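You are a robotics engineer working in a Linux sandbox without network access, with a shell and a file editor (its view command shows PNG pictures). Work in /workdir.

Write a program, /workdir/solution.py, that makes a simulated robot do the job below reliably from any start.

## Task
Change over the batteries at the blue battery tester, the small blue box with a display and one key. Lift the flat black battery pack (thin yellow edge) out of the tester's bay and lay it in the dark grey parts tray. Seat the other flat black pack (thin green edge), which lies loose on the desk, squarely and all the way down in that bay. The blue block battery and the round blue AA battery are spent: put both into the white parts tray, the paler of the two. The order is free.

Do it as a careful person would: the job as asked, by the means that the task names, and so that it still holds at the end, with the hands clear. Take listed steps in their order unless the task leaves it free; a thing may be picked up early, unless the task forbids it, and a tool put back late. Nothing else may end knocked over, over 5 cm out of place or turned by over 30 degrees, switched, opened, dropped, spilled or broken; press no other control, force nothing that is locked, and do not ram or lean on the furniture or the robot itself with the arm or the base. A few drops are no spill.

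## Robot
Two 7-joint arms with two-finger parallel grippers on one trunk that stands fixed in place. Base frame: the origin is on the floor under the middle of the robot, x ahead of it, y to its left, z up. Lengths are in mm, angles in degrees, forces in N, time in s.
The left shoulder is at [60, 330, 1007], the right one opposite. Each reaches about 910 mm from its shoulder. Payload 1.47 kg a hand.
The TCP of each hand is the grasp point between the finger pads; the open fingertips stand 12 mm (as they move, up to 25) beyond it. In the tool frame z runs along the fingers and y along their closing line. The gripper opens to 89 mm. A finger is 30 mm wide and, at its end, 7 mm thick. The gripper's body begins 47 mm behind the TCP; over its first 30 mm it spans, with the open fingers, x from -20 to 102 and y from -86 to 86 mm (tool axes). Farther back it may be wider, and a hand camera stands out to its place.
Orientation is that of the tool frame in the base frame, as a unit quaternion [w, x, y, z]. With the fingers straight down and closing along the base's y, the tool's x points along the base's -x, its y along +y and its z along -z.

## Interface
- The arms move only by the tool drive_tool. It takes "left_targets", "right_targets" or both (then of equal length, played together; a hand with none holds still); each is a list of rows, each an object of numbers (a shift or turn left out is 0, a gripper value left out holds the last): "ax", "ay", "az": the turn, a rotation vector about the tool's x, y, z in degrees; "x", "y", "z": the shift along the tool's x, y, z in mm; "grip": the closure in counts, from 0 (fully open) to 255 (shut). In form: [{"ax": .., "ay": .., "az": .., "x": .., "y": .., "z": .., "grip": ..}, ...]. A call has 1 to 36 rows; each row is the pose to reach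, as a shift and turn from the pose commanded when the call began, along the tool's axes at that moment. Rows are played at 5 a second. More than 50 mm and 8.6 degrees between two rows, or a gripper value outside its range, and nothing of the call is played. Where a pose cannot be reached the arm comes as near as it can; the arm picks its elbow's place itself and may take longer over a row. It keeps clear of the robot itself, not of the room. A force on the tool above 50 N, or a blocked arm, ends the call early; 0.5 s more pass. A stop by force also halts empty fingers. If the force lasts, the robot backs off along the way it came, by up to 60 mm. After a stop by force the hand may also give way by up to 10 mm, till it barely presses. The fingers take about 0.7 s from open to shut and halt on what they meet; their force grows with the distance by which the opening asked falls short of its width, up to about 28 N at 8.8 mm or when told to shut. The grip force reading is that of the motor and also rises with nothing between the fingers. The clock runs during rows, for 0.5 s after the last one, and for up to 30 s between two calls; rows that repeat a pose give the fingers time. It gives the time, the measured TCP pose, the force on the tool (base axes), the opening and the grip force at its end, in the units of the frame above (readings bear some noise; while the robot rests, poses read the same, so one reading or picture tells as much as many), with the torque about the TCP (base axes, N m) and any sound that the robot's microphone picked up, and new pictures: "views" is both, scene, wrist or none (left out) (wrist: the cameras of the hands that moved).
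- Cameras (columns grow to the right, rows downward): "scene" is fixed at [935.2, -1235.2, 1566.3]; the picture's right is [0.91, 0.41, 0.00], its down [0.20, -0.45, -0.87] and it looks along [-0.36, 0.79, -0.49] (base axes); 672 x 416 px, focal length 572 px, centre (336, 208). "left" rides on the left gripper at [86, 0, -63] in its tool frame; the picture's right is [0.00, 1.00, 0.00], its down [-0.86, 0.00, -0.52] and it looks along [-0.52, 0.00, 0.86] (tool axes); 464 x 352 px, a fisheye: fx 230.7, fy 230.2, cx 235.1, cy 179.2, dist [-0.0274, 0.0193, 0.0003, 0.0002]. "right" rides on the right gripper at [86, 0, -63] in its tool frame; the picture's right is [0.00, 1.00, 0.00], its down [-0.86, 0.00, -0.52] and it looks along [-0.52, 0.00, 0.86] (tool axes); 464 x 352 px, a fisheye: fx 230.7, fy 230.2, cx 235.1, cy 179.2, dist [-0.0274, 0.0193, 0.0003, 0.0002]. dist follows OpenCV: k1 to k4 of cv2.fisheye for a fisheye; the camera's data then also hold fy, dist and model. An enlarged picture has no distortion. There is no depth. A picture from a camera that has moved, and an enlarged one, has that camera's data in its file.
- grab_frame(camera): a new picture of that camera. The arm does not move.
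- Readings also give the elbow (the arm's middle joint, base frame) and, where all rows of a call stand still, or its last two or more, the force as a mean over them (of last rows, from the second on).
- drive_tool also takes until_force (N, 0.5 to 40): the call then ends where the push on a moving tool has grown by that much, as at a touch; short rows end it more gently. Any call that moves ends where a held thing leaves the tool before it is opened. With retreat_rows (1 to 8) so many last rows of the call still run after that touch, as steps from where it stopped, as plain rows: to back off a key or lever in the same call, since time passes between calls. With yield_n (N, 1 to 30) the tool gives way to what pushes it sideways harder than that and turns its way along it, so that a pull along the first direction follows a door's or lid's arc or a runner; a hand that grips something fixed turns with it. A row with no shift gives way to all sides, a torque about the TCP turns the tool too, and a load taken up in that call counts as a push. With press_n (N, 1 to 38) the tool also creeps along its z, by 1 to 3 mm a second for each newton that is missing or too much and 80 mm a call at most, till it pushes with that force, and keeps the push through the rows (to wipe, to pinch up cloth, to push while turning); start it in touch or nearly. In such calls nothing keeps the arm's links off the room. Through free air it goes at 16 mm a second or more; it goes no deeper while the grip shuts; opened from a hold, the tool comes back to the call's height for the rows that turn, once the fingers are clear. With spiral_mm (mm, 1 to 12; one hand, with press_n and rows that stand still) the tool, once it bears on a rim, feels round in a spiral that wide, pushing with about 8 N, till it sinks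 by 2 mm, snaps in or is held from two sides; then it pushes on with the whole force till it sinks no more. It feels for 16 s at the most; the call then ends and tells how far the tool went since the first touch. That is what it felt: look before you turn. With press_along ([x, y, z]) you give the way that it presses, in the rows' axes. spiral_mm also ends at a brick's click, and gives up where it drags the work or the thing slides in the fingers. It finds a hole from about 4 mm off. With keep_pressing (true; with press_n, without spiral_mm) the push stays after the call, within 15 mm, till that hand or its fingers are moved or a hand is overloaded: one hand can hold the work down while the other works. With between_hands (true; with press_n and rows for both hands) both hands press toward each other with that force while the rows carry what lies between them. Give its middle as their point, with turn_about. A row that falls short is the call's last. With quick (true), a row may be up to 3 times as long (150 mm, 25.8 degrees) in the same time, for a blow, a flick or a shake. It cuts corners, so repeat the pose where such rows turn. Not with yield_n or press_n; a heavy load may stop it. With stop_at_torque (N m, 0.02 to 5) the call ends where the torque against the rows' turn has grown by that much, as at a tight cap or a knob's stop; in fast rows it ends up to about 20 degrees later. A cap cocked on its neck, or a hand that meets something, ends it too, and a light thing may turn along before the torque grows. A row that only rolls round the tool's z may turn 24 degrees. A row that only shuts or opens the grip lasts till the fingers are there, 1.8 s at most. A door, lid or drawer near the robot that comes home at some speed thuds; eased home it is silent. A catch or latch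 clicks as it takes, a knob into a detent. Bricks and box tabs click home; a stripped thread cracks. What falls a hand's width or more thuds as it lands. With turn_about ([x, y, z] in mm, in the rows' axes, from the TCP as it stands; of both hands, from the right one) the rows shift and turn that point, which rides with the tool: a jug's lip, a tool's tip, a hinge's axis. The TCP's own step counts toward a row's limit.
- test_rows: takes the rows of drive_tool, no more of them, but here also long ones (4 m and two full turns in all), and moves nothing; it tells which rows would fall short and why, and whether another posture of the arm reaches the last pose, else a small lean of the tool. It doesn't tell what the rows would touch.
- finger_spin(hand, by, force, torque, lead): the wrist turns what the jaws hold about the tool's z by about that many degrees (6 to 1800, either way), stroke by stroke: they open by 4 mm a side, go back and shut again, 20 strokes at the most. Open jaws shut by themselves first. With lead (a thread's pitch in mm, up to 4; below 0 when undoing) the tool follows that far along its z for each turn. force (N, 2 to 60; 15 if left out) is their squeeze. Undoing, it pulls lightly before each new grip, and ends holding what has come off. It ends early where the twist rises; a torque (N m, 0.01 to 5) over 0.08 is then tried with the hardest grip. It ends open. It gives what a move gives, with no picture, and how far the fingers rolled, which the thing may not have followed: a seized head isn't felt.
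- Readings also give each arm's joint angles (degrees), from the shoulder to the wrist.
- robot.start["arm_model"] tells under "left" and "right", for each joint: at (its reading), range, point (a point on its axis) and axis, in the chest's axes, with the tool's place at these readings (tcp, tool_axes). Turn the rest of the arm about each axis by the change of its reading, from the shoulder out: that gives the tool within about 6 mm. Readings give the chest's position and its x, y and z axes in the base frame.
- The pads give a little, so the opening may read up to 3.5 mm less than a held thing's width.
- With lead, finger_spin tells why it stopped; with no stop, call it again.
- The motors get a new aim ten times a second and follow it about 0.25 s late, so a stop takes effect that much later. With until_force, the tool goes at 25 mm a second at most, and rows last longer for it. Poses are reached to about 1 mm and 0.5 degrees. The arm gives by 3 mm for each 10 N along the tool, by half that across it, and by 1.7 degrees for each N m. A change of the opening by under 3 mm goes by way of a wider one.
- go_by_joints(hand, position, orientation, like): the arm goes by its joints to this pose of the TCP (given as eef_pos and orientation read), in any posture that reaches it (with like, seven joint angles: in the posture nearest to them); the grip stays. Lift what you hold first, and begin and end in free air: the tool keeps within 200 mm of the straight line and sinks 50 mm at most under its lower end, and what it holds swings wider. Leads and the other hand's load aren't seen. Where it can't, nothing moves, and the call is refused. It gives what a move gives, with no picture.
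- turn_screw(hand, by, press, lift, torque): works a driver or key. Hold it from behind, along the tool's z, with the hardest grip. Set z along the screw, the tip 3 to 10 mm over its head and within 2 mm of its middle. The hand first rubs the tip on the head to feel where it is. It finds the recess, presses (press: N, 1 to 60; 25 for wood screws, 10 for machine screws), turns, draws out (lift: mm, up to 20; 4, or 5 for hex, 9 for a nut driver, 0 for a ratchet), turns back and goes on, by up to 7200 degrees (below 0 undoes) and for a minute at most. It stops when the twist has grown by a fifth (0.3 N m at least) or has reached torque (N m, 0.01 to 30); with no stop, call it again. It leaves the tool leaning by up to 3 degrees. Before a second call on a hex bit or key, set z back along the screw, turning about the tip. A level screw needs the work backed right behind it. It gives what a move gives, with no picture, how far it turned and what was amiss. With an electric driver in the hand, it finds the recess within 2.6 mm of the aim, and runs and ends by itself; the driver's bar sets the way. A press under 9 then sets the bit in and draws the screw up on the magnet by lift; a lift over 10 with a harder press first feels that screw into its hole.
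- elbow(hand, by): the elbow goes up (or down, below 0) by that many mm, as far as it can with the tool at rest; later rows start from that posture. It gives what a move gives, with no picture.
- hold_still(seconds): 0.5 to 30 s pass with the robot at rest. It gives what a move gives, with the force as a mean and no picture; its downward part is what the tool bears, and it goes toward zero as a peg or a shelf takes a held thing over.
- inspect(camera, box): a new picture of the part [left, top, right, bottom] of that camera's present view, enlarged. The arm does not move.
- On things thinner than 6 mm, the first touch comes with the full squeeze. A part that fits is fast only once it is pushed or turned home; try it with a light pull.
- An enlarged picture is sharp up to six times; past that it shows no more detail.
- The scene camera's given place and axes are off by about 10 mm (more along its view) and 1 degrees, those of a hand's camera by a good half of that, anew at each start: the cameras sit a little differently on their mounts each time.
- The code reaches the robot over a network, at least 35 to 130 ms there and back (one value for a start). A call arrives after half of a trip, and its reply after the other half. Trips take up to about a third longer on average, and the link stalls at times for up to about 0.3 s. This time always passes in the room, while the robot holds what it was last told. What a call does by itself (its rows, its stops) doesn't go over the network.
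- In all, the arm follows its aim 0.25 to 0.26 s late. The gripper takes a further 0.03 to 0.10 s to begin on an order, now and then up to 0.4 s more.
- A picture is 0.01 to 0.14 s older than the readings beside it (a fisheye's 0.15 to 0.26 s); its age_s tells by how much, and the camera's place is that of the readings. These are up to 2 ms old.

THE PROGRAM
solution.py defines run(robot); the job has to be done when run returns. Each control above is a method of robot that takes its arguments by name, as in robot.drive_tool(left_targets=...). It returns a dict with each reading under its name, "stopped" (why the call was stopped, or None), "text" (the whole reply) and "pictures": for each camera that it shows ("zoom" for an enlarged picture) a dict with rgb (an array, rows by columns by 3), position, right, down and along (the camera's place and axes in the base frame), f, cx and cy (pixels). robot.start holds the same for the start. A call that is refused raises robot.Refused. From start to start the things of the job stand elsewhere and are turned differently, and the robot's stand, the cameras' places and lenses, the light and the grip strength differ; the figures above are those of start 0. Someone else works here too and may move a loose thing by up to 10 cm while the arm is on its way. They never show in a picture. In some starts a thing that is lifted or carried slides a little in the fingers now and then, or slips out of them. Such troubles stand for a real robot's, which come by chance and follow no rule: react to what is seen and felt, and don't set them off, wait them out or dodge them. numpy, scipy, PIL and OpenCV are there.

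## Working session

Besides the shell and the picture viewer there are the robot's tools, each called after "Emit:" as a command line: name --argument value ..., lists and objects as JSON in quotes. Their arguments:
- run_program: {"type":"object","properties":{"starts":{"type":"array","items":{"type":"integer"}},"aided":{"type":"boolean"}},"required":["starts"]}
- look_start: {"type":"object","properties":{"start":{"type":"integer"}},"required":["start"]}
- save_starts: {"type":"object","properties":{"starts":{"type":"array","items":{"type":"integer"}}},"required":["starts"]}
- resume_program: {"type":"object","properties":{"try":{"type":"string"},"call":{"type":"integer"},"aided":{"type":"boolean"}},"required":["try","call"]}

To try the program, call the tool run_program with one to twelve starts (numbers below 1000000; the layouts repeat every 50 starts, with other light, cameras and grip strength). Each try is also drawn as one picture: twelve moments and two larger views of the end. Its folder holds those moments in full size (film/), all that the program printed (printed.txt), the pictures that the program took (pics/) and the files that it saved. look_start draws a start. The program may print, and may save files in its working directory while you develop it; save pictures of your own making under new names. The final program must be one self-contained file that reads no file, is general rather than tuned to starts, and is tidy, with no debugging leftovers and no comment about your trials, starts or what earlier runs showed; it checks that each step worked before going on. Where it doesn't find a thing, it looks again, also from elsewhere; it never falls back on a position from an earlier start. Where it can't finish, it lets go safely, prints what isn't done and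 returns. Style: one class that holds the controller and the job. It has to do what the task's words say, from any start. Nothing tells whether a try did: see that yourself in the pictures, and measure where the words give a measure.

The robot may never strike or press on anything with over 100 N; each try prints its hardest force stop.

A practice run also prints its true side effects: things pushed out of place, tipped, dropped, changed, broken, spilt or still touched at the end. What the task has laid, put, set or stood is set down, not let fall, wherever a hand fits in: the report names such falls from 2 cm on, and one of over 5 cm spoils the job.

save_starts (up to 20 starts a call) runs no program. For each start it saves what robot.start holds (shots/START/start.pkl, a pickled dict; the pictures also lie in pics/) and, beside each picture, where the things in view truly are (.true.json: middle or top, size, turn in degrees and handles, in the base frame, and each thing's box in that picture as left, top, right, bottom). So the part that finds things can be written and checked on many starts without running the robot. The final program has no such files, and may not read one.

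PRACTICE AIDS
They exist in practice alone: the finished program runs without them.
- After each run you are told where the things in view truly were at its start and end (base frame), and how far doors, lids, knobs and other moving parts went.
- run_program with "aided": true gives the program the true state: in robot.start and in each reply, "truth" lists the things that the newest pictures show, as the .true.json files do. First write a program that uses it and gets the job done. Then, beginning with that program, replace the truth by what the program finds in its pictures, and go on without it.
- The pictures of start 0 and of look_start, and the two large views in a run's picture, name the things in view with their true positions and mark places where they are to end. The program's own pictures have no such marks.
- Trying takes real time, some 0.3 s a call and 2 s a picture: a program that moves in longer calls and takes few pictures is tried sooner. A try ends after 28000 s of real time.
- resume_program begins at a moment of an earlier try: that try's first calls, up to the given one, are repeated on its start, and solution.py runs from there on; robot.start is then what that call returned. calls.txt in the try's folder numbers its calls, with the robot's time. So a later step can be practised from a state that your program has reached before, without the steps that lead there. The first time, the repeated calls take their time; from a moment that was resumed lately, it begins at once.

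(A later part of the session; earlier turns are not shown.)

```bash
cd /workdir && cat part_job.py
```

```text
    # ---------------------------------------------------------------- keeping track of the things

    def taken(self, name, pose):
        """Whether another thing of the same colour is known to lie there."""
        return any(other != name and OUTLINE[other][0] == OUTLINE[name][0]
                   and self.outside(known, SIZE[other], pose[:3, 3]) < 2 for other, known in self.things.items())

    def locate(self, view, name, reach, exactly=True):
        """Notes where the thing is if the view shows it within reach of its last place; tells whether it does."""
        expected, pose = self.things[name], None
        if PRINT.get(name) in self.prints:
            pose = self.read_print(view, name, expected, reach)
            if pose is None and exactly and name != "yellow pack":
                return False
        if pose is None:
            poses = [pose for _, pose in self.outlines(view, name, expected[:2, 3], reach) if not self.taken(name, pose)]
            if not poses:
                return False
            pose = poses[0]
            if name not in ("tester", "AA battery") and pose[:2, 0] @ expected[:2, 0] < 0:
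                pose = pose @ self.pose(turn=(0, 0, 180))
        self.things[name] = self.level(*pose[:3, 3], self.yaw_of(pose)) if self.tilt_of(pose) < 4 else pose
        return True

    def examine(self, name, skew=0.0):
        """Looks closely at the thing and its neighbours; returns the last view, or None if it is not there."""
        expected = self.things[name]
        hand = self.go_over(expected[:3, 3], 210, skew)
        view = self.look(hand, expected[:3, 3], 170)
        for other, pose in self.things.items():
            if other != name and self.apart(pose, expected) < 120:
                self.locate(view, other, 15, exactly=False)
        if self.locate(view, name, 15, exactly=False) or self.locate(view, name, 120, exactly=False):
            centre = self.things[name][:3, 3]
            if self.apart(self.things[name], expected) > 30:
                hand = self.go_over(centre, 210, skew)
            view = self.look(hand, centre, max(SIZE[name]) / 2 + 28)
            if self.locate(view, name, 20):
                return view
        return None

    def survey(self, names, stations):
        """Looks over the desk from high up; returns the places where each thing may be, the likeliest first."""
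        sightings = {name: [] for name in names}
        for x, y in stations:
            view = self.look(self.go_over((x, y, self.desk), 400), (x, y, self.desk), 240)
            for name in names:
                sightings[name] += self.outlines(view, name, (x, y), 240)
        return {name: [pose for _, pose in sorted(fits, key=lambda fit: -fit[0])] for name, fits in sightings.items()}

    def find(self, name):
        """Looks for the thing where it was, from three sides, and then all over the desk; returns the last view."""
        def guesses():
            if name in self.things:
                known = self.things[name]
                yield from ((known, skew) for skew in (0, 50, -50))
            for stations in SURVEYS:
                poses = [pose for pose in self.survey([name], stations)[name] if not self.taken(name, pose)]
                yield from ((pose, 0) for pose in poses[:3])

        for self.things[name], skew in guesses():
            view = self.examine(name, skew)
            if view is not None:
                return view
        self.things.pop(name, None)
        raise RuntimeError(f"the {name} is nowhere to be seen")

    def take_stock(self):
        """Finds all things roughly, and learns the prints of the tester and of the pack that sits in its bay."""
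        sightings = self.survey([name for name in SIZE if name != "yellow pack"], SURVEYS[0])
        if sightings["tester"]:
            self.things["tester"] = sightings["tester"][0]
        view = self.find("tester")
        tester = self.things["tester"]
        self.things["yellow pack"] = tester @ self.seat_in_tester
        self.learn("panel", view, tester, SIZE["tester"], 0.25, [((BAY_X, 0, 0), (42, 60)), (KEY, KEY_SIZE)])
        self.learn("label", view, self.things["yellow pack"], SIZE["yellow pack"], 0.2)
        for name, poses in sightings.items():
            poses = [pose for pose in poses if not self.taken(name, pose)]
            if poses:
                self.things.setdefault(name, poses[0])

    def free_spots(self, name):
        """Places near the thing where a fresh picture shows bare desk all round, the nearest first."""
        pose, pitch = self.things[name], 2.0
        middle = self.level(*(pose[:2, 3] + (600, 0)) / 2, self.desk)
        view = self.look(self.go_over(middle[:3, 3], 380), middle[:3, 3], 240)
        rgb, valid = self.flatten(view, middle, 220, pitch)
        redness, blueness, _ = np.moveaxis(self.tints(cv2.blur(rgb, (3, 3))) - self.desk_tint[view["hand"]], -1, 0)
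        points = self.apply(middle, self.on_plane(np.argwhere(valid >= 0), valid.shape, pitch)).reshape(rgb.shape)
        bare = (np.abs(redness) < 0.07) & (np.abs(redness + blueness) < 0.06) & (valid > 0)
        bare = cv2.medianBlur((bare | (self.outside(pose, SIZE[name], points) < 10)).astype(np.uint8), 3)
        free = pitch * cv2.distanceTransform(np.pad(bare, 1), cv2.DIST_L2, 5)[1:-1, 1:-1]
        spots = points[::10, ::10][free[::10, ::10] > max(SIZE[name]) / 2 + 22]
        return sorted(spots + (0, 0, SIZE[name][2]), key=lambda spot: np.linalg.norm(spot - pose[:3, 3]))

    # ---------------------------------------------------------------- planning

    def grasps(self, name):
        """All ways to hold the thing, with the patch where the pads touch it over its middle."""
        length, width, _ = SIZE[name]
        depth, grasps = GRIP_DEPTH[name], []
        for turn, span, cost in ((0, width, 0), (180, width, 0), (90, length, 3), (270, length, 3)):
            for lean in range(0, 43, 3):
                cos, tan = np.cos(np.radians(lean)), np.tan(np.radians(lean)) + 1e-6
                back = -depth / 2 * tan
                front = min(back + 30 / cos, depth / 2 / tan)
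                tool = self.downward(0, lean)
                corner = self.apply(tool, (-15, 0, self.fingertip(span)))
                tool = self.pose(turn=(0, 0, turn)) @ self.pose((-(back + front) / 2, 0, -depth) - corner) @ tool
                grasps += [{"hand": hand, "tool": tool, "span": span, "cost": cost + lean / 10} for hand in SIDE]
        return grasps

    def room(self, name, pose, grasp):
        """The least gap between the other things and the opened fingers, and the thing too if it is to be put there."""
        half, tip = (grasp["span"] + PLAY) / 2, self.fingertip(grasp["span"])
        x, side, outer, up = np.meshgrid(np.linspace(-15, 15, 5), (-1, 1), (0, 1), (0, 5, 10, 15, 20))
        points = self.apply(grasp["tool"], np.stack([x, side * (half + outer * (7 + up / 5)), tip - up], -1))
        points = points.reshape(-1, 3)
        if pose is not self.things[name]:
            base = np.stack(np.meshgrid(np.linspace(-0.5, 0.5, 9), np.linspace(-0.5, 0.5, 9), -1), -1)
            points = np.vstack([points, base.reshape(-1, 3) * SIZE[name]])
        points, gaps = self.apply(pose, points), [99.0]
        for other, place in self.things.items():
            size = SIZE[other]
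            if other == name or self.apart(place, pose) > 150:
                continue
            if other == "tester" and self.outside(place, size, pose[:3, 3]) < 0:
                place, size = place @ self.pose(KEY), KEY_SIZE
            gap = self.outside(place, size, points[points[:, 2] < place[2, 3] + 1])
            gaps += list(np.maximum(gap, -TRAY_WALL - gap) if "tray" in other else gap)
        return min(gaps)

    def effort(self, name, pose, grasp):
        """How awkward it is to hold the thing so at this pose; inf where the arm cannot or there is no room."""
        tool = pose @ grasp["tool"]
        strain = self.strain(grasp["hand"], tool)
        if strain < np.inf:
            strain = max(strain, self.strain(grasp["hand"], self.raised(tool, HOVER)))
        if strain == np.inf:
            return strain
        room = self.room(name, pose, grasp)
        return strain + max(7 - room, 0) / 2 if room > 1 else np.inf

    def places(self, name):
        """The poses in which the thing may end."""
        goal = self.things[GOAL[name]]
        if GOAL[name] == "tester":
            return [goal @ self.seat_in_tester]
        top = SIZE[name][2] + TRAY_FLOOR - SIZE[GOAL[name]][2]
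        return [goal @ self.level(slot, 0, top, yaw + skew)
                for slot in SLOTS[name] for yaw in (90, 270) for skew in (0, -12, 12, -22, 22)]

    def aloft(self, name, pose):
        """The pose of a thing at the height where it is carried."""
        return self.raised(pose, self.desk + CARRY_HEIGHT + SIZE[name][2] - pose[2, 3])

    def plan(self, name, start, grasps, places):
        """The easiest grasp and place such that the arm can carry the thing there from the start, or None."""
        options = []
        for grasp in grasps:
            cost = grasp["cost"] + (self.effort(name, start, grasp) if start is self.things[name] else 0)
            if cost < np.inf:
                options += [(cost + self.effort(name, place, grasp) + self.apart(start, place) / 100, grasp, place)
                            for place in places]
        options = sorted((option for option in options if option[0] < np.inf), key=lambda option: option[0])
        for _, grasp, place in options[:40]:
            if self.route(grasp["hand"], *(self.aloft(name, pose) @ grasp["tool"] for pose in (start, place))):
                return grasp, place
        return None

    def detour(self, name):
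        """A grasp and a free place on the desk from which a second grasp can take the thing to its goal."""
        grasps, places = self.grasps(name), self.places(name)
        first = [grasp for grasp in grasps if self.effort(name, self.things[name], grasp) < np.inf]
        second = [grasp for grasp in grasps if any(self.effort(name, place, grasp) < np.inf for place in places)]
        for spot in self.free_spots(name)[:120] if first and second else []:
            stops = [self.level(*spot, yaw) for yaw in range(0, 360, 20)]
            stops = [stop for stop in stops if any(self.effort(name, stop, grasp) < 0.7 for grasp in second[::2])]
            plan = self.plan(name, self.things[name], first, stops)
            if plan and self.plan(name, plan[1], [grasp for grasp in second if self.effort(name, plan[1], grasp) < 2],
                                  places):
                return plan
        raise RuntimeError("no grip takes it to its place")

    # ---------------------------------------------------------------- handling

    def held(self, hand):
        """The pose of what the hand holds."""
        return self.tool(hand) @ self.holding[hand][1]

    def grips(self, hand):
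        return -5 < self.opening(hand) - self.holding[hand][2] < 3

    def check_grip(self, hand):
        if not self.grips(hand):
            raise RuntimeError("it is not between the fingers")

    def finger_depth(self, hand, pose, opening):
        """How far the fingertips, at this opening, reach below the top of a thing at this pose."""
        corners = [(x, y * (opening / 2 + 7), self.fingertip(opening)) for x in (-15, 15) for y in (-1, 1)]
        return -self.apply(np.linalg.inv(pose) @ self.tool(hand), corners)[:, 2].min()

    def approach(self, name, grasp):
        """Brings the hand over the thing and looks again, since it may have been moved meanwhile."""
        hand, expected = grasp["hand"], self.things[name]
        hover = self.raised(expected @ grasp["tool"], HOVER)
        self.reach_out(hand, self.within_reach(hand, self.raised(hover, self.desk + FREE_HEIGHT - hover[2, 3])))
        self.move(hand, hover)
        view = self.look(hand, expected[:3, 3], 55)
        if not self.locate(view, name, 15) or not self.alike(self.things[name], expected, 7, 8):
            raise RuntimeError("it is no longer where it was")
        if name not in PRINT:
            self.things[name] = expected    # an outline is measured better from straight above

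    def pick(self, name, grasp):
        """Lowers the opened fingers round the thing, no deeper than they feel room, and grips it."""
        hand, span, pose, depth = grasp["hand"], grasp["span"], self.things[name], GRIP_DEPTH[name]
        self.move(hand, self.raised(pose @ grasp["tool"], HOVER - 10), span + PLAY)
        if self.lower(hand, depth + 1 - self.finger_depth(hand, pose, span + PLAY)):
            depth = min(depth, self.finger_depth(hand, pose, span + PLAY) + 0.6)
        if depth < 0.45 * GRIP_DEPTH[name]:
            raise RuntimeError("the fingers met something beside it")
        self.move(hand, self.raised(pose @ grasp["tool"], GRIP_DEPTH[name] - depth))
        self.set_fingers(hand, 0)
        self.holding[hand] = (name, np.linalg.inv(self.tool(hand)) @ pose, span)
        self.check_grip(hand)

    def carry(self, hand, place):
        """Lifts the held thing and takes it, low over the desk, to above this place."""
        name, in_hand, _ = self.holding[hand]
        lifted, end = (self.aloft(name, pose) @ np.linalg.inv(in_hand) for pose in (self.held(hand), place))
        self.move(hand, lifted, stride=5.0)
        route = self.route(hand, lifted, end)
        if route is None:
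            raise RuntimeError("the arm has no way there")
        self.travel(hand, route)
        self.check_grip(hand)

    def let_go(self, hand):
        """Opens the fingers a little, notes where the thing should be, and lifts them clear of it."""
        name, _, span = self.holding[hand]
        pose = self.held(hand)
        top = pose[2, 3] if self.grips(hand) else self.desk + SIZE[name][2]
        self.things[name], self.holding[hand] = self.level(*pose[:2, 3], top, self.yaw_of(pose)), None
        self.set_fingers(hand, max(span, self.opening(hand)) + PLAY)
        self.drive(hand, self.line(self.aim[hand], self.raised(self.aim[hand], 20), 5))

    def lay(self, hand, place):
        """Lowers the held thing till it rests at the height of this place, and lets go."""
        self.lower(hand, self.held(hand)[2, 3] - place[2, 3] + 4)
        self.check_grip(hand)
        if self.held(hand)[2, 3] - place[2, 3] > 8:
            raise RuntimeError("something is in the way below it")
        self.let_go(hand)

    def lay_in_tray(self, hand, place):
        """Looks again for the tray, follows it if it has been moved, and lays the held thing into it."""
        name, in_hand, span = self.holding[hand]
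        tray, grasp = GOAL[name], {"hand": hand, "tool": np.linalg.inv(in_hand), "span": span, "cost": 0}
        for _ in range(3):
            expected = self.things[tray]
            if self.locate(self.look(hand, expected[:3, 3], 100), tray, 12) \
                    and self.alike(self.things[tray], expected, 8, 6):
                self.things[tray] = expected
                return self.lay(hand, place)
            if not self.locate(self.look(hand, expected[:3, 3], 220), tray, 120):
                raise RuntimeError(f"the {tray} is no longer where it was")
            shift = self.things[tray] @ np.linalg.inv(expected)
            for other, pose in self.things.items():
                if other in GOAL and other != name and self.outside(expected, SIZE[tray], pose[:3, 3]) < 0:
                    self.things[other] = shift @ pose
            plan = self.plan(name, self.held(hand), [grasp], self.places(name))
            if plan is None:
                break
            place = plan[1]
            self.carry(hand, place)
        raise RuntimeError(f"the {tray} has been moved")

    def see_held_pack(self, hand):
        """The held pack's pose and its seat, from one picture, so that the camera's errors cancel."""
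        name, _, span = self.holding[hand]
        self.check_grip(hand)
        view = dict(self.look(hand, self.apply(self.things["tester"], (BAY_X, 0, 0)), 60), holding=None)
        pack = self.read_print(view, name, self.held(hand), 20)
        if pack is None:
            raise RuntimeError("it is not to be seen in the hand")
        self.holding[hand] = (name, np.linalg.inv(view["tool"]) @ pack, span)
        if not self.locate(view, "tester", 30):
            raise RuntimeError("the tester is not to be seen")
        return pack, self.things["tester"] @ self.seat_in_tester

    def seat(self, hand):
        """Steers the held pack over the bay by sight, lowers it in, lets go and presses it home."""
        pack, seat = self.see_held_pack(hand)
        for tries in range(8):
            above = self.raised(seat, BAY_DEPTH + 3) @ np.linalg.inv(self.holding[hand][1])
            higher = self.raised(above, 4)
            self.travel(hand, self.line(self.aim[hand], higher, 5) + [above])
            pack, seat = self.see_held_pack(hand)
            if not self.fits_bay(pack, seat, 0.6 + 0.1 * tries):
                continue
            self.lower(hand, pack[2, 3] - seat[2, 3] + 1.5)
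            pack, seat = self.see_held_pack(hand)
            fingers_down = self.finger_depth(hand, seat, self.opening(hand)) > self.seat_in_tester[2, 3] - 1.3
            if self.fits_bay(pack, seat, 1.5) and (fingers_down or pack[2, 3] - seat[2, 3] < BAY_DEPTH - 2):
                self.let_go(hand)
                self.set_fingers(hand, 0)
                self.lower(hand, 4 - self.finger_depth(hand, seat, 0), force=4.0)
                return
            self.move(hand, self.raised(self.aim[hand], 8), stride=3.0)
        raise RuntimeError("it does not go into the bay")

    def fits_bay(self, pack, seat, tolerance):
        """Whether the pack is level and none of its corners is farther than this beside its place in the bay."""
        corners = np.array([(x, y, 0) for x in (-0.5, 0.5) for y in (-0.5, 0.5)]) * SIZE["green pack"]
        miss = self.apply(np.linalg.inv(seat) @ pack, corners) - corners
        return np.abs(miss[:, :2]).max() < tolerance and self.tilt_of(pack) < 3

    def recover(self):
        """After a failed step: sets a held thing down where it came from, or else where it is."""
        for hand in SIDE:
            if self.holding[hand]:
                name = self.holding[hand][0]
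                try:
                    self.check_grip(hand)
                    self.carry(hand, self.things[name])
                except self.troubles:
                    pass
                if self.grips(hand):
                    drop = self.held(hand)[2, 3] - SIZE[name][2] - self.desk + 4
                    self.lower(hand, drop, slowly=drop)
                self.let_go(hand)

    # ---------------------------------------------------------------- the job

    def is_home(self, name):
        """Finds the thing and its goal, and tells whether it lies in it as it should."""
        goal = GOAL[name]
        self.find(goal)
        view = self.find(name)
        if goal == "tester":
            if self.apart(self.things[name], self.things[goal]) > 40:
                return False
            pack, tester = (self.read_print(view, part, self.things[part], 10) for part in (name, goal))
            return pack is not None and tester is not None and self.alike(pack, tester @ self.seat_in_tester, 1.6, 2.5)
        _, length, width, middle, _, _ = OUTLINE[name]
        corners = [(middle + x * length, y * width, 0) for x in (-0.5, 0.5) for y in (-0.5, 0.5)]
        return self.outside(self.things[goal], SIZE[goal], self.apply(self.things[name], corners)).max() < 2 - TRAY_WALL

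    def transfer(self, name):
        """Takes the thing to its goal or, where no single grip does that, to a place from which one does."""
        direct = self.plan(name, self.things[name], self.grasps(name), self.places(name))
        grasp, place = direct or self.detour(name)
        hand = grasp["hand"]
        self.approach(name, grasp)
        self.pick(name, grasp)
        self.carry(hand, place)
        if not direct:
            self.lay(hand, place)
        elif GOAL[name] == "tester":
            self.seat(hand)
        else:
            self.lay_in_tray(hand, place)

    def bring_home(self, name):
        """Works on one thing till it is seen in its place; returns how many tries that took, or None if it is not."""
        for tries in range(7):
            try:
                if self.is_home(name):
                    return tries
                if name == "green pack" and self.outside(self.things["tester"], SIZE["tester"],
                                                         self.things.get("yellow pack", np.eye(4))[:3, 3]) < 0:
                    return None
                if tries < 6:
                    self.transfer(name)
            except self.troubles as trouble:
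                print(f"{name}: {trouble}")
                self.recover()
                if name not in self.things or GOAL[name] not in self.things:
                    return None
        return None

    def run(self):
        """Goes through the things till one round finds them all in place."""
        undone = list(GOAL)
        try:
            for hand in ("right", "left"):
                self.calibrate(hand)
            self.take_stock()
            for _ in range(3):
                tries = {name: self.bring_home(name) for name in GOAL}
                undone = [name for name in GOAL if tries[name] is None]
                if all(count == 0 for count in tries.values()):
                    break
        except self.troubles as trouble:
            print(f"Giving up: {trouble}")
        for hand in SIDE:
            try:
                self.recover()
                self.park(hand)
            except self.troubles as trouble:
                print(f"The {hand} hand is not parked: {trouble}")
        for name in undone:
            print(f"Not done: the {name} is not seen in the {GOAL[name]}.")
        if not undone:
            print("Done: all four batteries are seen in their places.")


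def run(robot):
    BatteryChange(robot).run()
```

```bash
cd /workdir && cat part_vision.py part_find.py; cat dev_log.py; cat sv.py off.py ed.py; ls; ls runs 2>/dev/null | tail
```

```text
    def project(self, view, points):
        seen = self.apply(np.linalg.inv(view["camera"]), points)
        return view["centre"] + view["f"] * seen[..., :2] / np.maximum(seen[..., 2:], 1.0)

    def unhidden(self, view):
        """Which pixels are covered neither by the gripper nor by what it holds."""
        clear = np.ones(view["rgb"].shape[:2], np.uint8)
        clear[max(0, int(view["centre"][1] + 0.6 * view["f"])):] = 0
        half, tip = view["opening"] / 2, self.fingertip(view["opening"])
        solids = [(view["tool"], (-width, width), (side * (half - inward), side * (half + outward)), span)
                  for side in (1, -1)
                  for width, inward, outward, span in ((16.5, 1.5, 9, (-20, tip + 1.5)), (17, 1.5, 16, (-20, tip - 14)),
                                                       (21, 6, 36, (-40, tip - 38)))]
        if view["holding"]:
            name, in_hand, _ = view["holding"]
            length, width, height = SIZE[name]
            solids.append((view["tool"] @ in_hand, (-length / 2 - 3, length / 2 + 3),
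                           (-width / 2 - 2, width / 2 + 2), (-height - 2, 2)))
        for frame, *spans in solids:
            corners = np.stack(np.meshgrid(*spans), -1).reshape(-1, 3)
            outline = np.clip(self.project(view, self.apply(frame, corners)), -20000, 20000)
            cv2.fillConvexPoly(clear, cv2.convexHull(outline.astype(np.int32)), 0)
        return clear

    def flatten(self, view, plane, half, pitch):
        """The picture as it lies on a plane (rows along its x, columns along its y), and where it is valid."""
        count = np.round(np.broadcast_to(half, 2) / pitch).astype(int)
        x, y = np.meshgrid(*(np.arange(-n, n + 1) * pitch for n in count), indexing="ij")
        pixels = self.project(view, self.apply(plane, np.dstack([x, y, 0 * x]))).astype(np.float32)
        shrink = pitch * view["f"] / np.linalg.norm(plane[:3, 3] - view["camera"][:3, 3])
        rgb = cv2.GaussianBlur(view["rgb"].astype(np.float32), (0, 0), max(0.3, 0.4 * shrink))
        return (cv2.remap(rgb, pixels, None, cv2.INTER_LINEAR, borderMode=cv2.BORDER_REPLICATE),
                cv2.remap(self.unhidden(view), pixels, None, cv2.INTER_NEAREST))

    @staticmethod
    def on_plane(cells, shape, pitch):
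        """The place on its plane of each (row, column) of a flattened picture."""
        cells = np.atleast_2d(cells)
        return np.column_stack([(cells - (np.array(shape[:2]) - 1) / 2) * pitch, np.zeros(len(cells))])

    @staticmethod
    def detail(rgb):
        """The fine pattern of a picture, free of its brightness and of soft shadows."""
        grey = np.sqrt(rgb.mean(axis=2) + 4)
        return cv2.GaussianBlur(grey, (0, 0), 0.8) - cv2.GaussianBlur(grey, (0, 0), 6)

    @staticmethod
    def landmarks(detail, valid, count):
        """Cells of a pattern that can be recognised again."""
        inner = cv2.erode(valid, np.ones((2 * PATCH + 1,) * 2), borderValue=0)
        corners = cv2.goodFeaturesToTrack(detail, count, 0.002, PATCH, mask=inner, blockSize=7)
        return np.zeros((0, 2), int) if corners is None else corners[:, 0, ::-1].astype(int)

    @staticmethod
    def follow(detail, cells, other, valid, radius, least=0.75):
        """Where the patches round these cells lie in the other pattern, which may have a wider margin; else nan."""
        margin = (np.array(other.shape) - detail.shape) // 2
        inner = cv2.erode(valid, np.ones((2 * PATCH + 1,) * 2), borderValue=0)
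        found = np.full((len(cells), 2), np.nan)
        for index, (row, column) in enumerate(cells):
            patch = detail[row - PATCH:row + PATCH + 1, column - PATCH:column + PATCH + 1]
            top, left = np.maximum((row, column) + margin - PATCH - radius, 0)
            bottom, right = (row, column) + margin + PATCH + radius + 1
            fit = cv2.matchTemplate(other[top:bottom, left:right], patch, cv2.TM_CCOEFF_NORMED)
            r, c = np.unravel_index(fit.argmax(), fit.shape)
            inside = 0 < r < fit.shape[0] - 1 and 0 < c < fit.shape[1] - 1
            if inside and fit[r, c] > least and inner[top + r + PATCH, left + c + PATCH]:
                before, after = fit[(r - 1, r), (c, c - 1)], fit[(r + 1, r), (c, c + 1)]
                shift = 0.5 * (before - after) / np.minimum(before + after - 2 * fit[r, c], -1e-6)
                found[index] = (top + r + PATCH, left + c + PATCH) + shift
        return found

    # ---------------------------------------------------------------- calibration

    def calibrate(self, hand):
        """Measures how a hand's camera sits, the desk's height and the desk's colour in that camera."""
        for x, y in CALIBRATION_SPOTS:
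            centre, views = np.array([x, y * SIDE[hand], self.desk]), []
            try:
                for aim, distance, yaw, lean in CALIBRATION_VIEWS:
                    self.reach_out(hand, self.viewpoint(centre + aim, distance, yaw - 18 * SIDE[hand], lean))
                    views.append(self.look(hand, centre, 110))
            except self.troubles as trouble:
                print(f"Calibrating the {hand} camera: {trouble}")
                continue
            fit = self.fit_mount(views, centre)
            if fit is not None:
                self.mount_error[hand], desk = fit
                self.desk += (desk - self.desk) / len(self.mount_error)
                front = self.level(590, 100 * SIDE[hand], self.desk)
                view = self.look(self.go_over(front[:3, 3], 380, hands=[hand]), front[:3, 3], 240)
                rgb, valid = self.flatten(view, front, (80, 220), 2.0)
                self.desk_tint[hand] = np.median(self.tints(rgb)[valid > 0], axis=0)
                return
        raise RuntimeError(f"the {hand} camera finds no marks on the desk")

    def fit_mount(self, views, centre):
        """The camera's error on its mount and the desk's height, from marks seen in several views."""
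        error, desk, pitch = np.zeros(6), centre[2], 0.5
        for radius in (40, 14):
            plane = self.level(centre[0], centre[1], desk)
            views = [dict(view, camera=view["given"] @ self.pose(error[:3], error[3:])) for view in views]
            flats = [self.flatten(view, plane, 130, pitch) for view in views]
            details = [self.detail(rgb) for rgb, _ in flats]
            cells = self.landmarks(details[0], flats[0][1], 400)
            rays = []
            for view, detail, (_, valid) in zip(views, details, flats):
                found = self.follow(details[0], cells, detail, valid, radius)
                seen = self.apply(np.linalg.inv(view["camera"]) @ plane, self.on_plane(found, detail.shape, pitch))
                rays.append(seen / np.linalg.norm(seen, axis=1, keepdims=True))
            rays = np.array(rays)
            rays = rays[:, np.isfinite(rays[..., 0]).sum(axis=0) >= len(views) - 2]
            for limit in (3.0, 1.0, 0.5):
                if rays.shape[1] < 25:
                    return None
                error = least_squares(lambda e: np.r_[self.triangulate(views, rays, e)[1].ravel(), 0.01 * e],
                                      error, loss="cauchy", f_scale=limit / 3, max_nfev=30).x
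                marks, misses = self.triangulate(views, rays, error)
                good = np.linalg.norm(misses, axis=2).max(axis=0) < limit
                rays, heights = rays[:, good], marks[good, 2]
            if len(heights) < 25:
                return None
            alike = np.abs(heights[:, None] - heights) < 1.0
            crowd = alike.sum(axis=1)
            floor = heights[crowd >= 0.3 * crowd.max()].min()
            desk = np.median(heights[(heights > floor - 1) & (heights < floor + 3)])
        return self.pose(error[:3], error[3:]), desk

    def triangulate(self, views, rays, error):
        """The marks nearest to their rays (views by marks by 3), and how far each ray misses, as seen from 200 mm."""
        cameras = np.array([view["given"] for view in views]) @ self.pose(error[:3], error[3:])
        seen = np.isfinite(rays[..., :1, None])
        along = np.einsum("vij,vmj->vmi", cameras[:, :3, :3], np.nan_to_num(rays))
        across = (np.eye(3) - along[..., None] * along[..., None, :]) * seen
        origins = cameras[:, None, :3, 3]
        marks = np.linalg.solve(across.sum(axis=0), (across @ origins[..., None]).sum(axis=0))[..., 0]
        offsets = marks - origins
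        return marks, 200 * (across @ offsets[..., None])[..., 0] / np.linalg.norm(offsets, axis=2, keepdims=True)

    # ---------------------------------------------------------------- finding things by their outline

    @staticmethod
    def tints(rgb):
        """Redness, blueness and lightness, as logarithms."""
        red, green, blue = np.moveaxis(np.log(rgb + 6), -1, 0)
        return np.stack([red - green, blue - red, (red + green + blue) / 3], -1)

    def colour_maps(self, view, plane, half, pitch):
        """Maps on a plane, from 0 to 1, of how blue, grey or black it is beside the pink desk; nan where hidden."""
        rgb, valid = self.flatten(view, plane, half, pitch)
        redness, blueness, lightness = np.moveaxis(self.tints(rgb) - self.desk_tint[view["hand"]], -1, 0)
        bare = (valid > 0) & (np.abs(redness) < 0.06) & (np.abs(blueness) < 0.15)
        if bare.mean() > 0.1:
            redness, blueness = redness - np.median(redness[bare]), blueness - np.median(blueness[bare])
        not_yellow = np.clip((cv2.GaussianBlur(blueness + redness, (0, 0), 1 / pitch) + 0.055) / 0.035, 0, 1)
        not_blue = np.clip((0.9 - blueness) / 0.3, 0, 1)
        blue = np.clip((blueness - 0.3) / 0.4, 0, 1)
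        grey = np.clip((-0.02 - redness) / 0.11, 0, 1) * not_blue * not_yellow
        shade = np.clip(128 + 40 * lightness, 0, 255).astype(np.uint8)
        darkness = (cv2.medianBlur(shade, int(50 / pitch) * 2 + 1) - 128.0) / 40 - lightness
        black = np.clip((darkness - 0.3) / 0.3, 0, 1) * np.clip((0.02 - redness) / 0.06, 0, 1) * not_blue
        _, blobs, boxes, _ = cv2.connectedComponentsWithStats((blue > 0.3).astype(np.uint8))
        small = boxes[:, 2:4].max(axis=1) * pitch < 85
        small[0] = True
        maps = {"blue": blue, "small blue": blue * small[blobs], "grey": grey, "black": black, "lightness": lightness}
        return {key: np.where(valid > 0, values, np.nan).astype(np.float32) for key, values in maps.items()}

    @staticmethod
    def sample(values, points, places, pitch):
        """The values at points (of a thing) with the thing at each of the places (x, y, yaw); 0 is the map's middle."""
        cos, sin = np.cos(np.radians(places[:, 2:])), np.sin(np.radians(places[:, 2:]))
        rows = (places[:, :1] + cos * points[..., 0] - sin * points[..., 1]) / pitch + (values.shape[0] - 1) / 2
        columns = (places[:, 1:2] + sin * points[..., 0] + cos * points[..., 1]) / pitch + (values.shape[1] - 1) / 2
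        return cv2.remap(values, columns.astype(np.float32), rows.astype(np.float32), cv2.INTER_LINEAR,
                         borderValue=float("nan"))

    def likeness(self, maps, pitch, name, places, eye, gaps):
        """How well the outline of a thing fits at each place, up to 1. The eye is where the camera stands."""
        colour, length, width, shift, wall, marks = OUTLINE[name]
        turn = np.radians(places[:, 2])
        offset = eye[:2] - places[:, :2]
        to_eye = np.column_stack([offset[:, 0] * np.cos(turn) + offset[:, 1] * np.sin(turn),
                                  offset[:, 1] * np.cos(turn) - offset[:, 0] * np.sin(turn)])[:, None]
        spread = np.linspace(-0.38, 0.38, 2 * len(gaps) + 2)[:, None]
        contrasts, shares = [], []
        for normal in np.array([(1, 0), (-1, 0), (0, 1), (0, -1)]):
            edge = (shift, 0) + (normal / 2 + spread * normal[::-1]) * (length, width)
            facing = ((to_eye - edge) @ normal > 0)[..., None]
            edge = edge + facing * (to_eye - edge) * wall / (wall + eye[2])
            steps = np.hstack([self.sample(maps[colour], edge - gap * normal, places, pitch)
                               - self.sample(maps[colour], edge + gap * normal, places, pitch) for gap in gaps])
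            shares.append(np.isfinite(steps).mean(axis=1))
            contrasts.append(np.nan_to_num(steps).mean(axis=1))
        contrasts, shares = np.array(contrasts), np.array(shares)
        seen = shares.sum(axis=0)
        score = contrasts.sum(axis=0) / np.maximum(seen, 2.0)
        weakest = np.where(shares > 0.3, contrasts / np.maximum(shares, 0.3), 1).min(axis=0)
        score = 0.75 * score + 0.25 * np.minimum(weakest, score)
        for mark_colour, wanted, weight, points in marks:
            wrong = np.abs(self.sample(maps[mark_colour], np.array(points, float), places, pitch) - wanted)
            score -= weight * np.nan_to_num(wrong, nan=0.3).mean(axis=1)
        return score

    def outlines(self, view, name, centre, reach):
        """The fits of a thing's outline within reach of the centre, as (score, pose), the best first.

        The wider the search, the better a fit has to be; in the widest the trays are told apart by their shade.
        """
        colour, length, width, _, wall, _ = OUTLINE[name]
        top = self.desk + SIZE[name][2]
        plane = self.level(centre[0], centre[1], top if wall else top - SIZE[name][2] / 2)
        pitch, stride = (1.0 if reach > 60 else 0.5), min(width / 5, 5.0)
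        maps = self.colour_maps(view, plane, reach + length / 2 + 25, pitch)
        eye = view["camera"][:3, 3] - plane[:3, 3]
        cover = cv2.blur(np.nan_to_num(maps[colour], nan=0.3), (int(width / pitch),) * 2)
        cells = np.argwhere(cover > 0.35)
        spots = self.on_plane(cells[(cells % round(stride / pitch) == 0).all(axis=1)], cover.shape, pitch)[:, :2]
        spots = spots[np.abs(spots).max(axis=1) <= reach]
        if not len(spots):
            return []
        period = 360 if name in ("tester", "AA battery") else 180
        places = [np.column_stack([spots, np.full(len(spots), yaw)]) for yaw in range(0, period, 10)]
        scores = np.concatenate([self.likeness(maps, pitch, name, some, eye, (stride,)) for some in places])
        places = np.vstack(places)
        around = np.stack(np.meshgrid(*[np.arange(-2, 3.0)] * 3), -1).reshape(-1, 3) * (stride / 2, stride / 2, 4)
        fits = []
        for _ in range(10):
            if scores.max() < 0.25:
                break
            place = places[scores.argmax()]
            turned = np.abs(self.wrap((places[:, 2] - place[2]) * 360 / period)) * period / 360
            scores[(np.linalg.norm(places[:, :2] - place[:2], axis=1) < 0.6 * width) & (turned < 35)] = 0
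            for scale in (1, 0.5, 0.5, 0.25, 0.12, 0.06):
                tried = place + around * scale
                fit = self.likeness(maps, pitch, name, tried, eye, (0.8, 2.0, 4.0))
                place = tried[fit > fit.max() - 0.002].mean(axis=0)
            score = self.likeness(maps, pitch, name, place[None], eye, (2.5, 4.0))[0]
            if score > (0.5 if reach > 30 else 0.35) and (reach < 200 or self.shade_fits(maps, pitch, name, place)):
                fits.append((score, self.level(centre[0] + place[0], centre[1] + place[1], top, place[2])))
        fits.sort(key=lambda fit: -fit[0])
        return [fit for rank, fit in enumerate(fits)
                if all(self.apart(fit[1], better) > width for _, better in fits[:rank])]

    def shade_fits(self, maps, pitch, name, place):
        """Whether the thing there is as light, beside its surroundings, as the named one is."""
        if name not in SHADE:
            return True
        half = np.array(SIZE[name][:2]) / 2
        grid = np.stack(np.meshgrid(*[np.linspace(-1, 1, 9)] * 2), -1).reshape(-1, 2)
        border = grid[np.abs(grid).max(axis=1) == 1]
        inside, outside = (self.sample(maps["lightness"], points, place[None], pitch)[0]
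                           for points in (grid * (half - 8), border * (half + 14)))
        if np.isnan(inside).all() or np.isnan(outside).all():
            return False
        darkest, lightest = SHADE[name]
        return darkest < np.nanpercentile(inside, 70) - np.nanmedian(outside) < lightest

    # ---------------------------------------------------------------- finding things by their print

    def learn(self, name, view, pose, size, pitch, blanks=()):
        """Keeps the print on a flat face, but for blanks (middle, size), to know it again."""
        half = np.array(size[:2]) / 2 + 3
        rgb, valid = self.flatten(view, pose, half, pitch)
        points = self.on_plane(np.argwhere(valid >= 0), valid.shape, pitch).reshape(*valid.shape, 3)
        valid = valid * (self.outside(np.eye(4), size, points) < -0.8)
        for middle, blank in blanks:
            valid = valid * (self.outside(self.pose(middle), blank, points) > 0)
        detail = self.detail(rgb)
        self.prints[name] = {"half": half, "pitch": pitch, "detail": detail,
                             "cells": self.landmarks(detail, valid, 90), "keys": self.keys(detail, valid, pitch)}

    def keys(self, detail, valid, pitch):
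        """Places and descriptions of a pattern's features that are known again at any turn."""
        grey = np.clip(128 + 45 * detail, 0, 255).astype(np.uint8)
        points, descriptions = cv2.SIFT_create(4000, contrastThreshold=0.02).detectAndCompute(grey, valid)
        cells = np.array([point.pt[::-1] for point in points]).reshape(-1, 2)
        return self.on_plane(cells, detail.shape, pitch)[:, :2], descriptions

    def recognise(self, view, name, centre, reach):
        """The poses of all faces with this print within reach of the centre."""
        known = self.prints[name]
        plane, pitch = self.level(*centre), max(known["pitch"], 0.25)
        rgb, valid = self.flatten(view, plane, reach + known["half"].max(), pitch)
        places, descriptions = self.keys(self.detail(rgb), valid, pitch)
        if len(places) < 10:
            return []
        pairs = cv2.BFMatcher().knnMatch(descriptions, known["keys"][1], k=2)
        pairs = np.array([(best.trainIdx, best.queryIdx) for best, next_best in pairs
                          if best.distance < 0.8 * next_best.distance]).reshape(-1, 2)
        poses = []
        for _ in range(3):
            if len(pairs) < 6:
                break
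            fit, used = cv2.estimateAffinePartial2D(known["keys"][0][pairs[:, 0]], places[pairs[:, 1]],
                                                    ransacReprojThreshold=1.5, maxIters=5000)
            if fit is None or used.sum() < 6:
                break
            pairs = pairs[used[:, 0] == 0]
            scale, eye = np.hypot(*fit[:, 0]), view["camera"][:3, 3]
            if 0.75 < scale < 1.3:
                middle = eye + (self.apply(plane, (*fit[:, 2], 0)) - eye) / scale
                poses.append(self.track(view, name, self.level(*middle, self.yaw_of(fit))))
        return [pose for pose in poses if pose is not None]

    def track(self, view, name, pose):
        """The exact pose of a printed face that lies within 5 mm of this pose, or None. The panel stays level."""
        known = self.prints[name]
        pitch, free = known["pitch"], [0, 1, 2, 5] if name == "panel" else list(range(6))
        marks = self.on_plane(known["cells"], known["detail"].shape, pitch)

        def moved(change):
            full = np.zeros(6)
            full[free] = change
            return pose @ self.pose(full[:3], full[3:])

        for radius in (5.0, 2.0, 1.0):
            rgb, valid = self.flatten(view, pose, known["half"] + 6, pitch)
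            found = self.follow(known["detail"], known["cells"], self.detail(rgb), valid, int(radius / pitch), 0.65)
            good = np.isfinite(found[:, 0])
            if good.sum() < 10:
                return None
            pixels = self.project(view, self.apply(pose, self.on_plane(found[good], valid.shape, pitch)))
            size = np.linalg.norm(pose[:3, 3] - view["camera"][:3, 3]) / view["f"]
            fit = least_squares(
                lambda change: np.r_[size * (self.project(view, self.apply(moved(change), marks[good])) - pixels).ravel(),
                                     0.005 * change], np.zeros(len(free)), loss="cauchy", f_scale=radius / 6)
            pose = moved(fit.x)
        misses = np.linalg.norm(fit.fun[:-len(free)].reshape(-1, 2), axis=1)
        return pose if (misses < 0.25).sum() >= max(10, 0.5 * len(misses)) else None

    def pack_name(self, view, pose):
        """Which pack lies there, by how warm the colour of its stripe is beside that of its label."""
        stripe, label = (np.median(self.tints(self.flatten(view, pose @ self.pose((x, 0, 0)), (0.5, 20), 0.5)[0]),
                                   axis=(0, 1)) for x in (STRIPE_X, 0))
        return "yellow pack" if (stripe - label) @ (2, -1, 0) > 0.15 else "green pack"

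    def read_print(self, view, name, expected, reach):
        """The exact pose of the tester or a pack, if the view shows its print within reach of where it is expected."""
        pose = self.track(view, PRINT[name], expected)
        poses = [pose] if pose is not None else self.recognise(view, PRINT[name], expected[:3, 3], reach)
        return next((pose for pose in poses if name == "tester" or self.pack_name(view, pose) == name), None)


# ---- dev only
import pickle, time, traceback
def run(robot):
    T={}; L=open('log.txt','w'); V=[]
    TN={'tester':'battery tester','grey tray':'grey parts tray','white tray':'white parts tray','green pack':'green-edged battery pack','yellow pack':'yellow-edged battery pack','block battery':'block battery','AA battery':'aa battery'}
    np.set_printoptions(suppress=True,precision=1,linewidth=200)
    st={'n':0,'clock':0,'d':0}
    def say(*a): print(f"{st['n']:3d} {st['clock']:6.1f}"+'  '*st['d'],*a,file=L,flush=True)
    class P:
        start=robot.start; Refused=robot.Refused
        def __getattr__(s,n):
            def f(**k):
                st['n']+=1
                if st['n']>750: raise KeyError('dev cap')
                try: o=getattr(robot,n)(**k)
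                except robot.Refused as e: say('REFUSED',n,e); raise
                for t in o.get('truth') or []: T[t['name']]=t
                st['clock']=o.get('clock',st['clock'])
                if o.get('stopped') and 'as much as was asked' not in o['stopped']: say('STOP',o['stopped'])
                if n!='inspect':
                    for key in o:
                        if 'sound' in key: say('SOUND',o[key])
                return o
            return f
    j=BatteryChange(P())
    def ps(p): return 'None' if p is None else f'{p[:3,3]} yaw {j.yaw_of(p):.1f} tilt {j.tilt_of(p):.1f}'
    def tr(name):
        t=T.get(TN[name])
        return '' if not t else f"true {t.get('centre',t.get('top'))} yaw {t.get('yaw')} tilt {t.get('tilt')} z {t.get('foot_top_z')}"
    def wrapm(n,fmt,pre=False):
        f=getattr(j,n)
        def g(*a,**k):
            t=time.process_time()
            if pre: say(n,*[x for x in a if isinstance(x,str)]); st['d']+=1
            try: r=f(*a,**k)
            except Exception as e:
                if pre: say('->',n,'raised',repr(e))
                raise
            finally:
                if pre: st['d']-=1
            if fmt: say(n,fmt(r,*a,**k),f'[{time.process_time()-t:.1f}s]' if time.process_time()-t>1.5 else '')
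            return r
        setattr(j,n,g)
    def gs(p):
        if not p: return 'None'
        g,pl=p; return f"{g['hand']} turn {j.yaw_of(g['tool']):.0f} lean {180-j.tilt_of(g['tool']):.0f} -> {ps(pl)}"
    for n in ('bring_home','transfer','recover','seat','take_stock','find'): wrapm(n,None,True)
    wrapm('fit_mount',lambda r,*a:'None' if r is None else f'{r[0][:3,3]} {j.turn_of(r[0])} desk {r[1]:.2f}')
    wrapm('locate',lambda r,v,name,reach,exactly=True:f"#{len(V)-1} {v['hand'][0]} {name} {reach} "+(f"{ps(j.things[name])} {tr(name)}" if r else 'NO'))
    wrapm('plan',lambda r,*a:gs(r)); wrapm('detour',lambda r,*a:gs(r),True); wrapm('is_home',lambda r,n:f'{n} {r}')
    wrapm('lower',lambda r,h,d,**k:f"{d:.1f} touched {r} F {j.readings[h+'_wrist_force']} z {j.tool(h)[2,3]:.1f}"+(f' held {ps(j.held(h))}' if j.holding[h] else ''))
    wrapm('pick',lambda r,n,g:f"{n} w {j.opening(g['hand'])} top {j.things[n][2,3]:.1f} depth {j.finger_depth(g['hand'],j.things[n],g['span']):.1f} F {j.readings[g['hand']+'_wrist_force']} q {np.array(j.readings[g['hand']+'_joint angles'])}",True)
    wrapm('carry',lambda r,h,p:f"w {j.opening(h)} q {np.array(j.readings[h+'_joint angles'])}")
    def rel(r,h):
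        d=np.linalg.inv(r[1])@r[0]; return f"rel {np.round(d[:3,3],2).tolist()} {np.round(j.turn_of(d),2).tolist()} {tr('green pack')}"
    wrapm('see_held_pack',rel)
    lk=j.look
    def look(*a):
        v=lk(*a); V.append(dict(v,truth=dict(T),things=dict(j.things))); return v
    j.look=look
    try: j.run()
    except Exception: traceback.print_exc(file=L); traceback.print_exc()
    say('end',len(V),'pictures')
    pickle.dump({'views':V,'prints':j.prints,'mount':j.mount_error,'tint':j.desk_tint,'desk':j.desk},open('views.pkl','wb'))
from off import *
j,V=load(sys.argv[1]); ims=[]
for k in map(int,sys.argv[2:]):
    im=shown(j,V[k]); cv2.putText(im,str(k),(5,20),0,.7,(0,255,255),2); ims.append(im)
mont(ims,min(4,len(ims)),'v/a.png',1)
import pickle,glob,time,sys,os
import numpy as np,cv2
from mont import mont
np.set_printoptions(suppress=True,linewidth=200,precision=2)
src=''.join(open(f).read() for f in ['part_base.py','part_vision.py','part_find.py','part_job.py'] if os.path.exists(f))
exec(compile(src,'core','exec'))
class Fake:
    Refused=KeyError
    def __init__(s,n=1): s.start=pickle.load(open(f'shots/{n%50}/start.pkl','rb'))
def datasets():
    for f in sorted(glob.glob('runs/00[89]_*/data.pkl')):
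        yield int(f.split('start')[1].split('/')[0]),pickle.load(open(f,'rb'))
TN={'tester':'battery tester bay','grey tray':'grey parts tray','white tray':'white parts tray','green pack':'green-edged battery pack','yellow pack':'yellow-edged battery pack','block battery':'block battery','AA battery':'aa battery'}
def true_pose(j,T,name):
    t=T[TN[name]]; c=np.array(t.get('centre',t.get('top')),float); yaw=t['yaw']
    if name=='tester': return j.level(c[0]-12,c[1],768,yaw+90)
    if 'pack' in name: return j.level(c[0],c[1],c[2]+3.5,yaw+90)
    if 'block' in name: return j.level(c[0],c[1],767.5,yaw+90)
    return j.level(c[0],c[1],750+SIZE[name][2],yaw)
def calibrated():
    C=pickle.load(open('cal.pkl','rb'))
    for n,D in datasets():
        j=BatteryChange(Fake(n))
        for h in ('right','left'): j.mount_error[h]=C[n,h][0]
        j.desk=C[n,'right'][1]; j.desks={h:C[n,h][1] for h in SIDE}
        for v in D['survey']+D['close']+D['cal']['left']+D['cal']['right']: v['camera']=v['given']@j.mount_error[v['hand']]
        for h in SIDE:
            f,ok=j.flatten(D['cal'][h][2],j.level(600,140*SIDE[h],750),(70,110),2); j.desk_tint[h]=np.median(j.tints(f)[ok>0],axis=0)
        yield n,j,D

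def err(j,P,Q,name):
    d=np.linalg.inv(Q)@P; y=j.yaw_of(d)
    if name not in('tester','AA battery'): y=(y+90)%180-90
    return np.r_[d[:2,3],y]
def load(run):
    D=pickle.load(open(glob.glob(f'runs/{run}*/views.pkl')[0],'rb')); j=BatteryChange(Fake(1))
    j.prints,j.mount_error,j.desk_tint,j.desk=D['prints'],D['mount'],D['tint'],D['desk']
    return j,D['views']
def shown(j,v,mask=True):
    f=v['rgb'].astype(float); im=np.clip(255*(f/np.percentile(f,99.5))**.7,0,255).astype(np.uint8)[...,::-1].copy()
    if mask: cv2.drawContours(im,cv2.findContours(j.unhidden(v),cv2.RETR_LIST,cv2.CHAIN_APPROX_NONE)[0],-1,(0,255,0),1)
    return im
def sub(f,*pairs):
    s=open(f).read()
    for a,b in zip(pairs[::2],pairs[1::2]):
        assert s.count(a)==1,(f,s.count(a),a)
        s=s.replace(a,b)
    open(f,'w').write(s)
def method(f,name,new):
    import re
    s=open(f).read()
    m=re.search(r'(    @staticmethod\n)?    def '+name+r'\(.*?(?=\n    def |\n    @static|\n    # ---|\n\ndef |\Z)',s,re.S)
    assert m,name
    s=s[:m.start()]+(new.strip('\n')+'\n' if new else '')+s[m.end()+(0 if new else 1):]
    open(f,'w').write(s)
cal.pkl
cal_test.py
dev_collect.py
dev_log.py
dev_x.py
e1.py
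e2.py
e3.py
ed.py
lib0.py
mk.sh
mont.py
off.py
part_base.py
part_find.py
part_job.py
part_vision.py
pics
runs
shots
show.py
show2.py
solution.py
start0
sv.py
t.py
t2.py
t3.py
t4.py
t5.py
v
009_start88
009_start91
009_start96
009_start98
010_start51
011_start51
012_start51
012_start88
012_start91
012_start96
```

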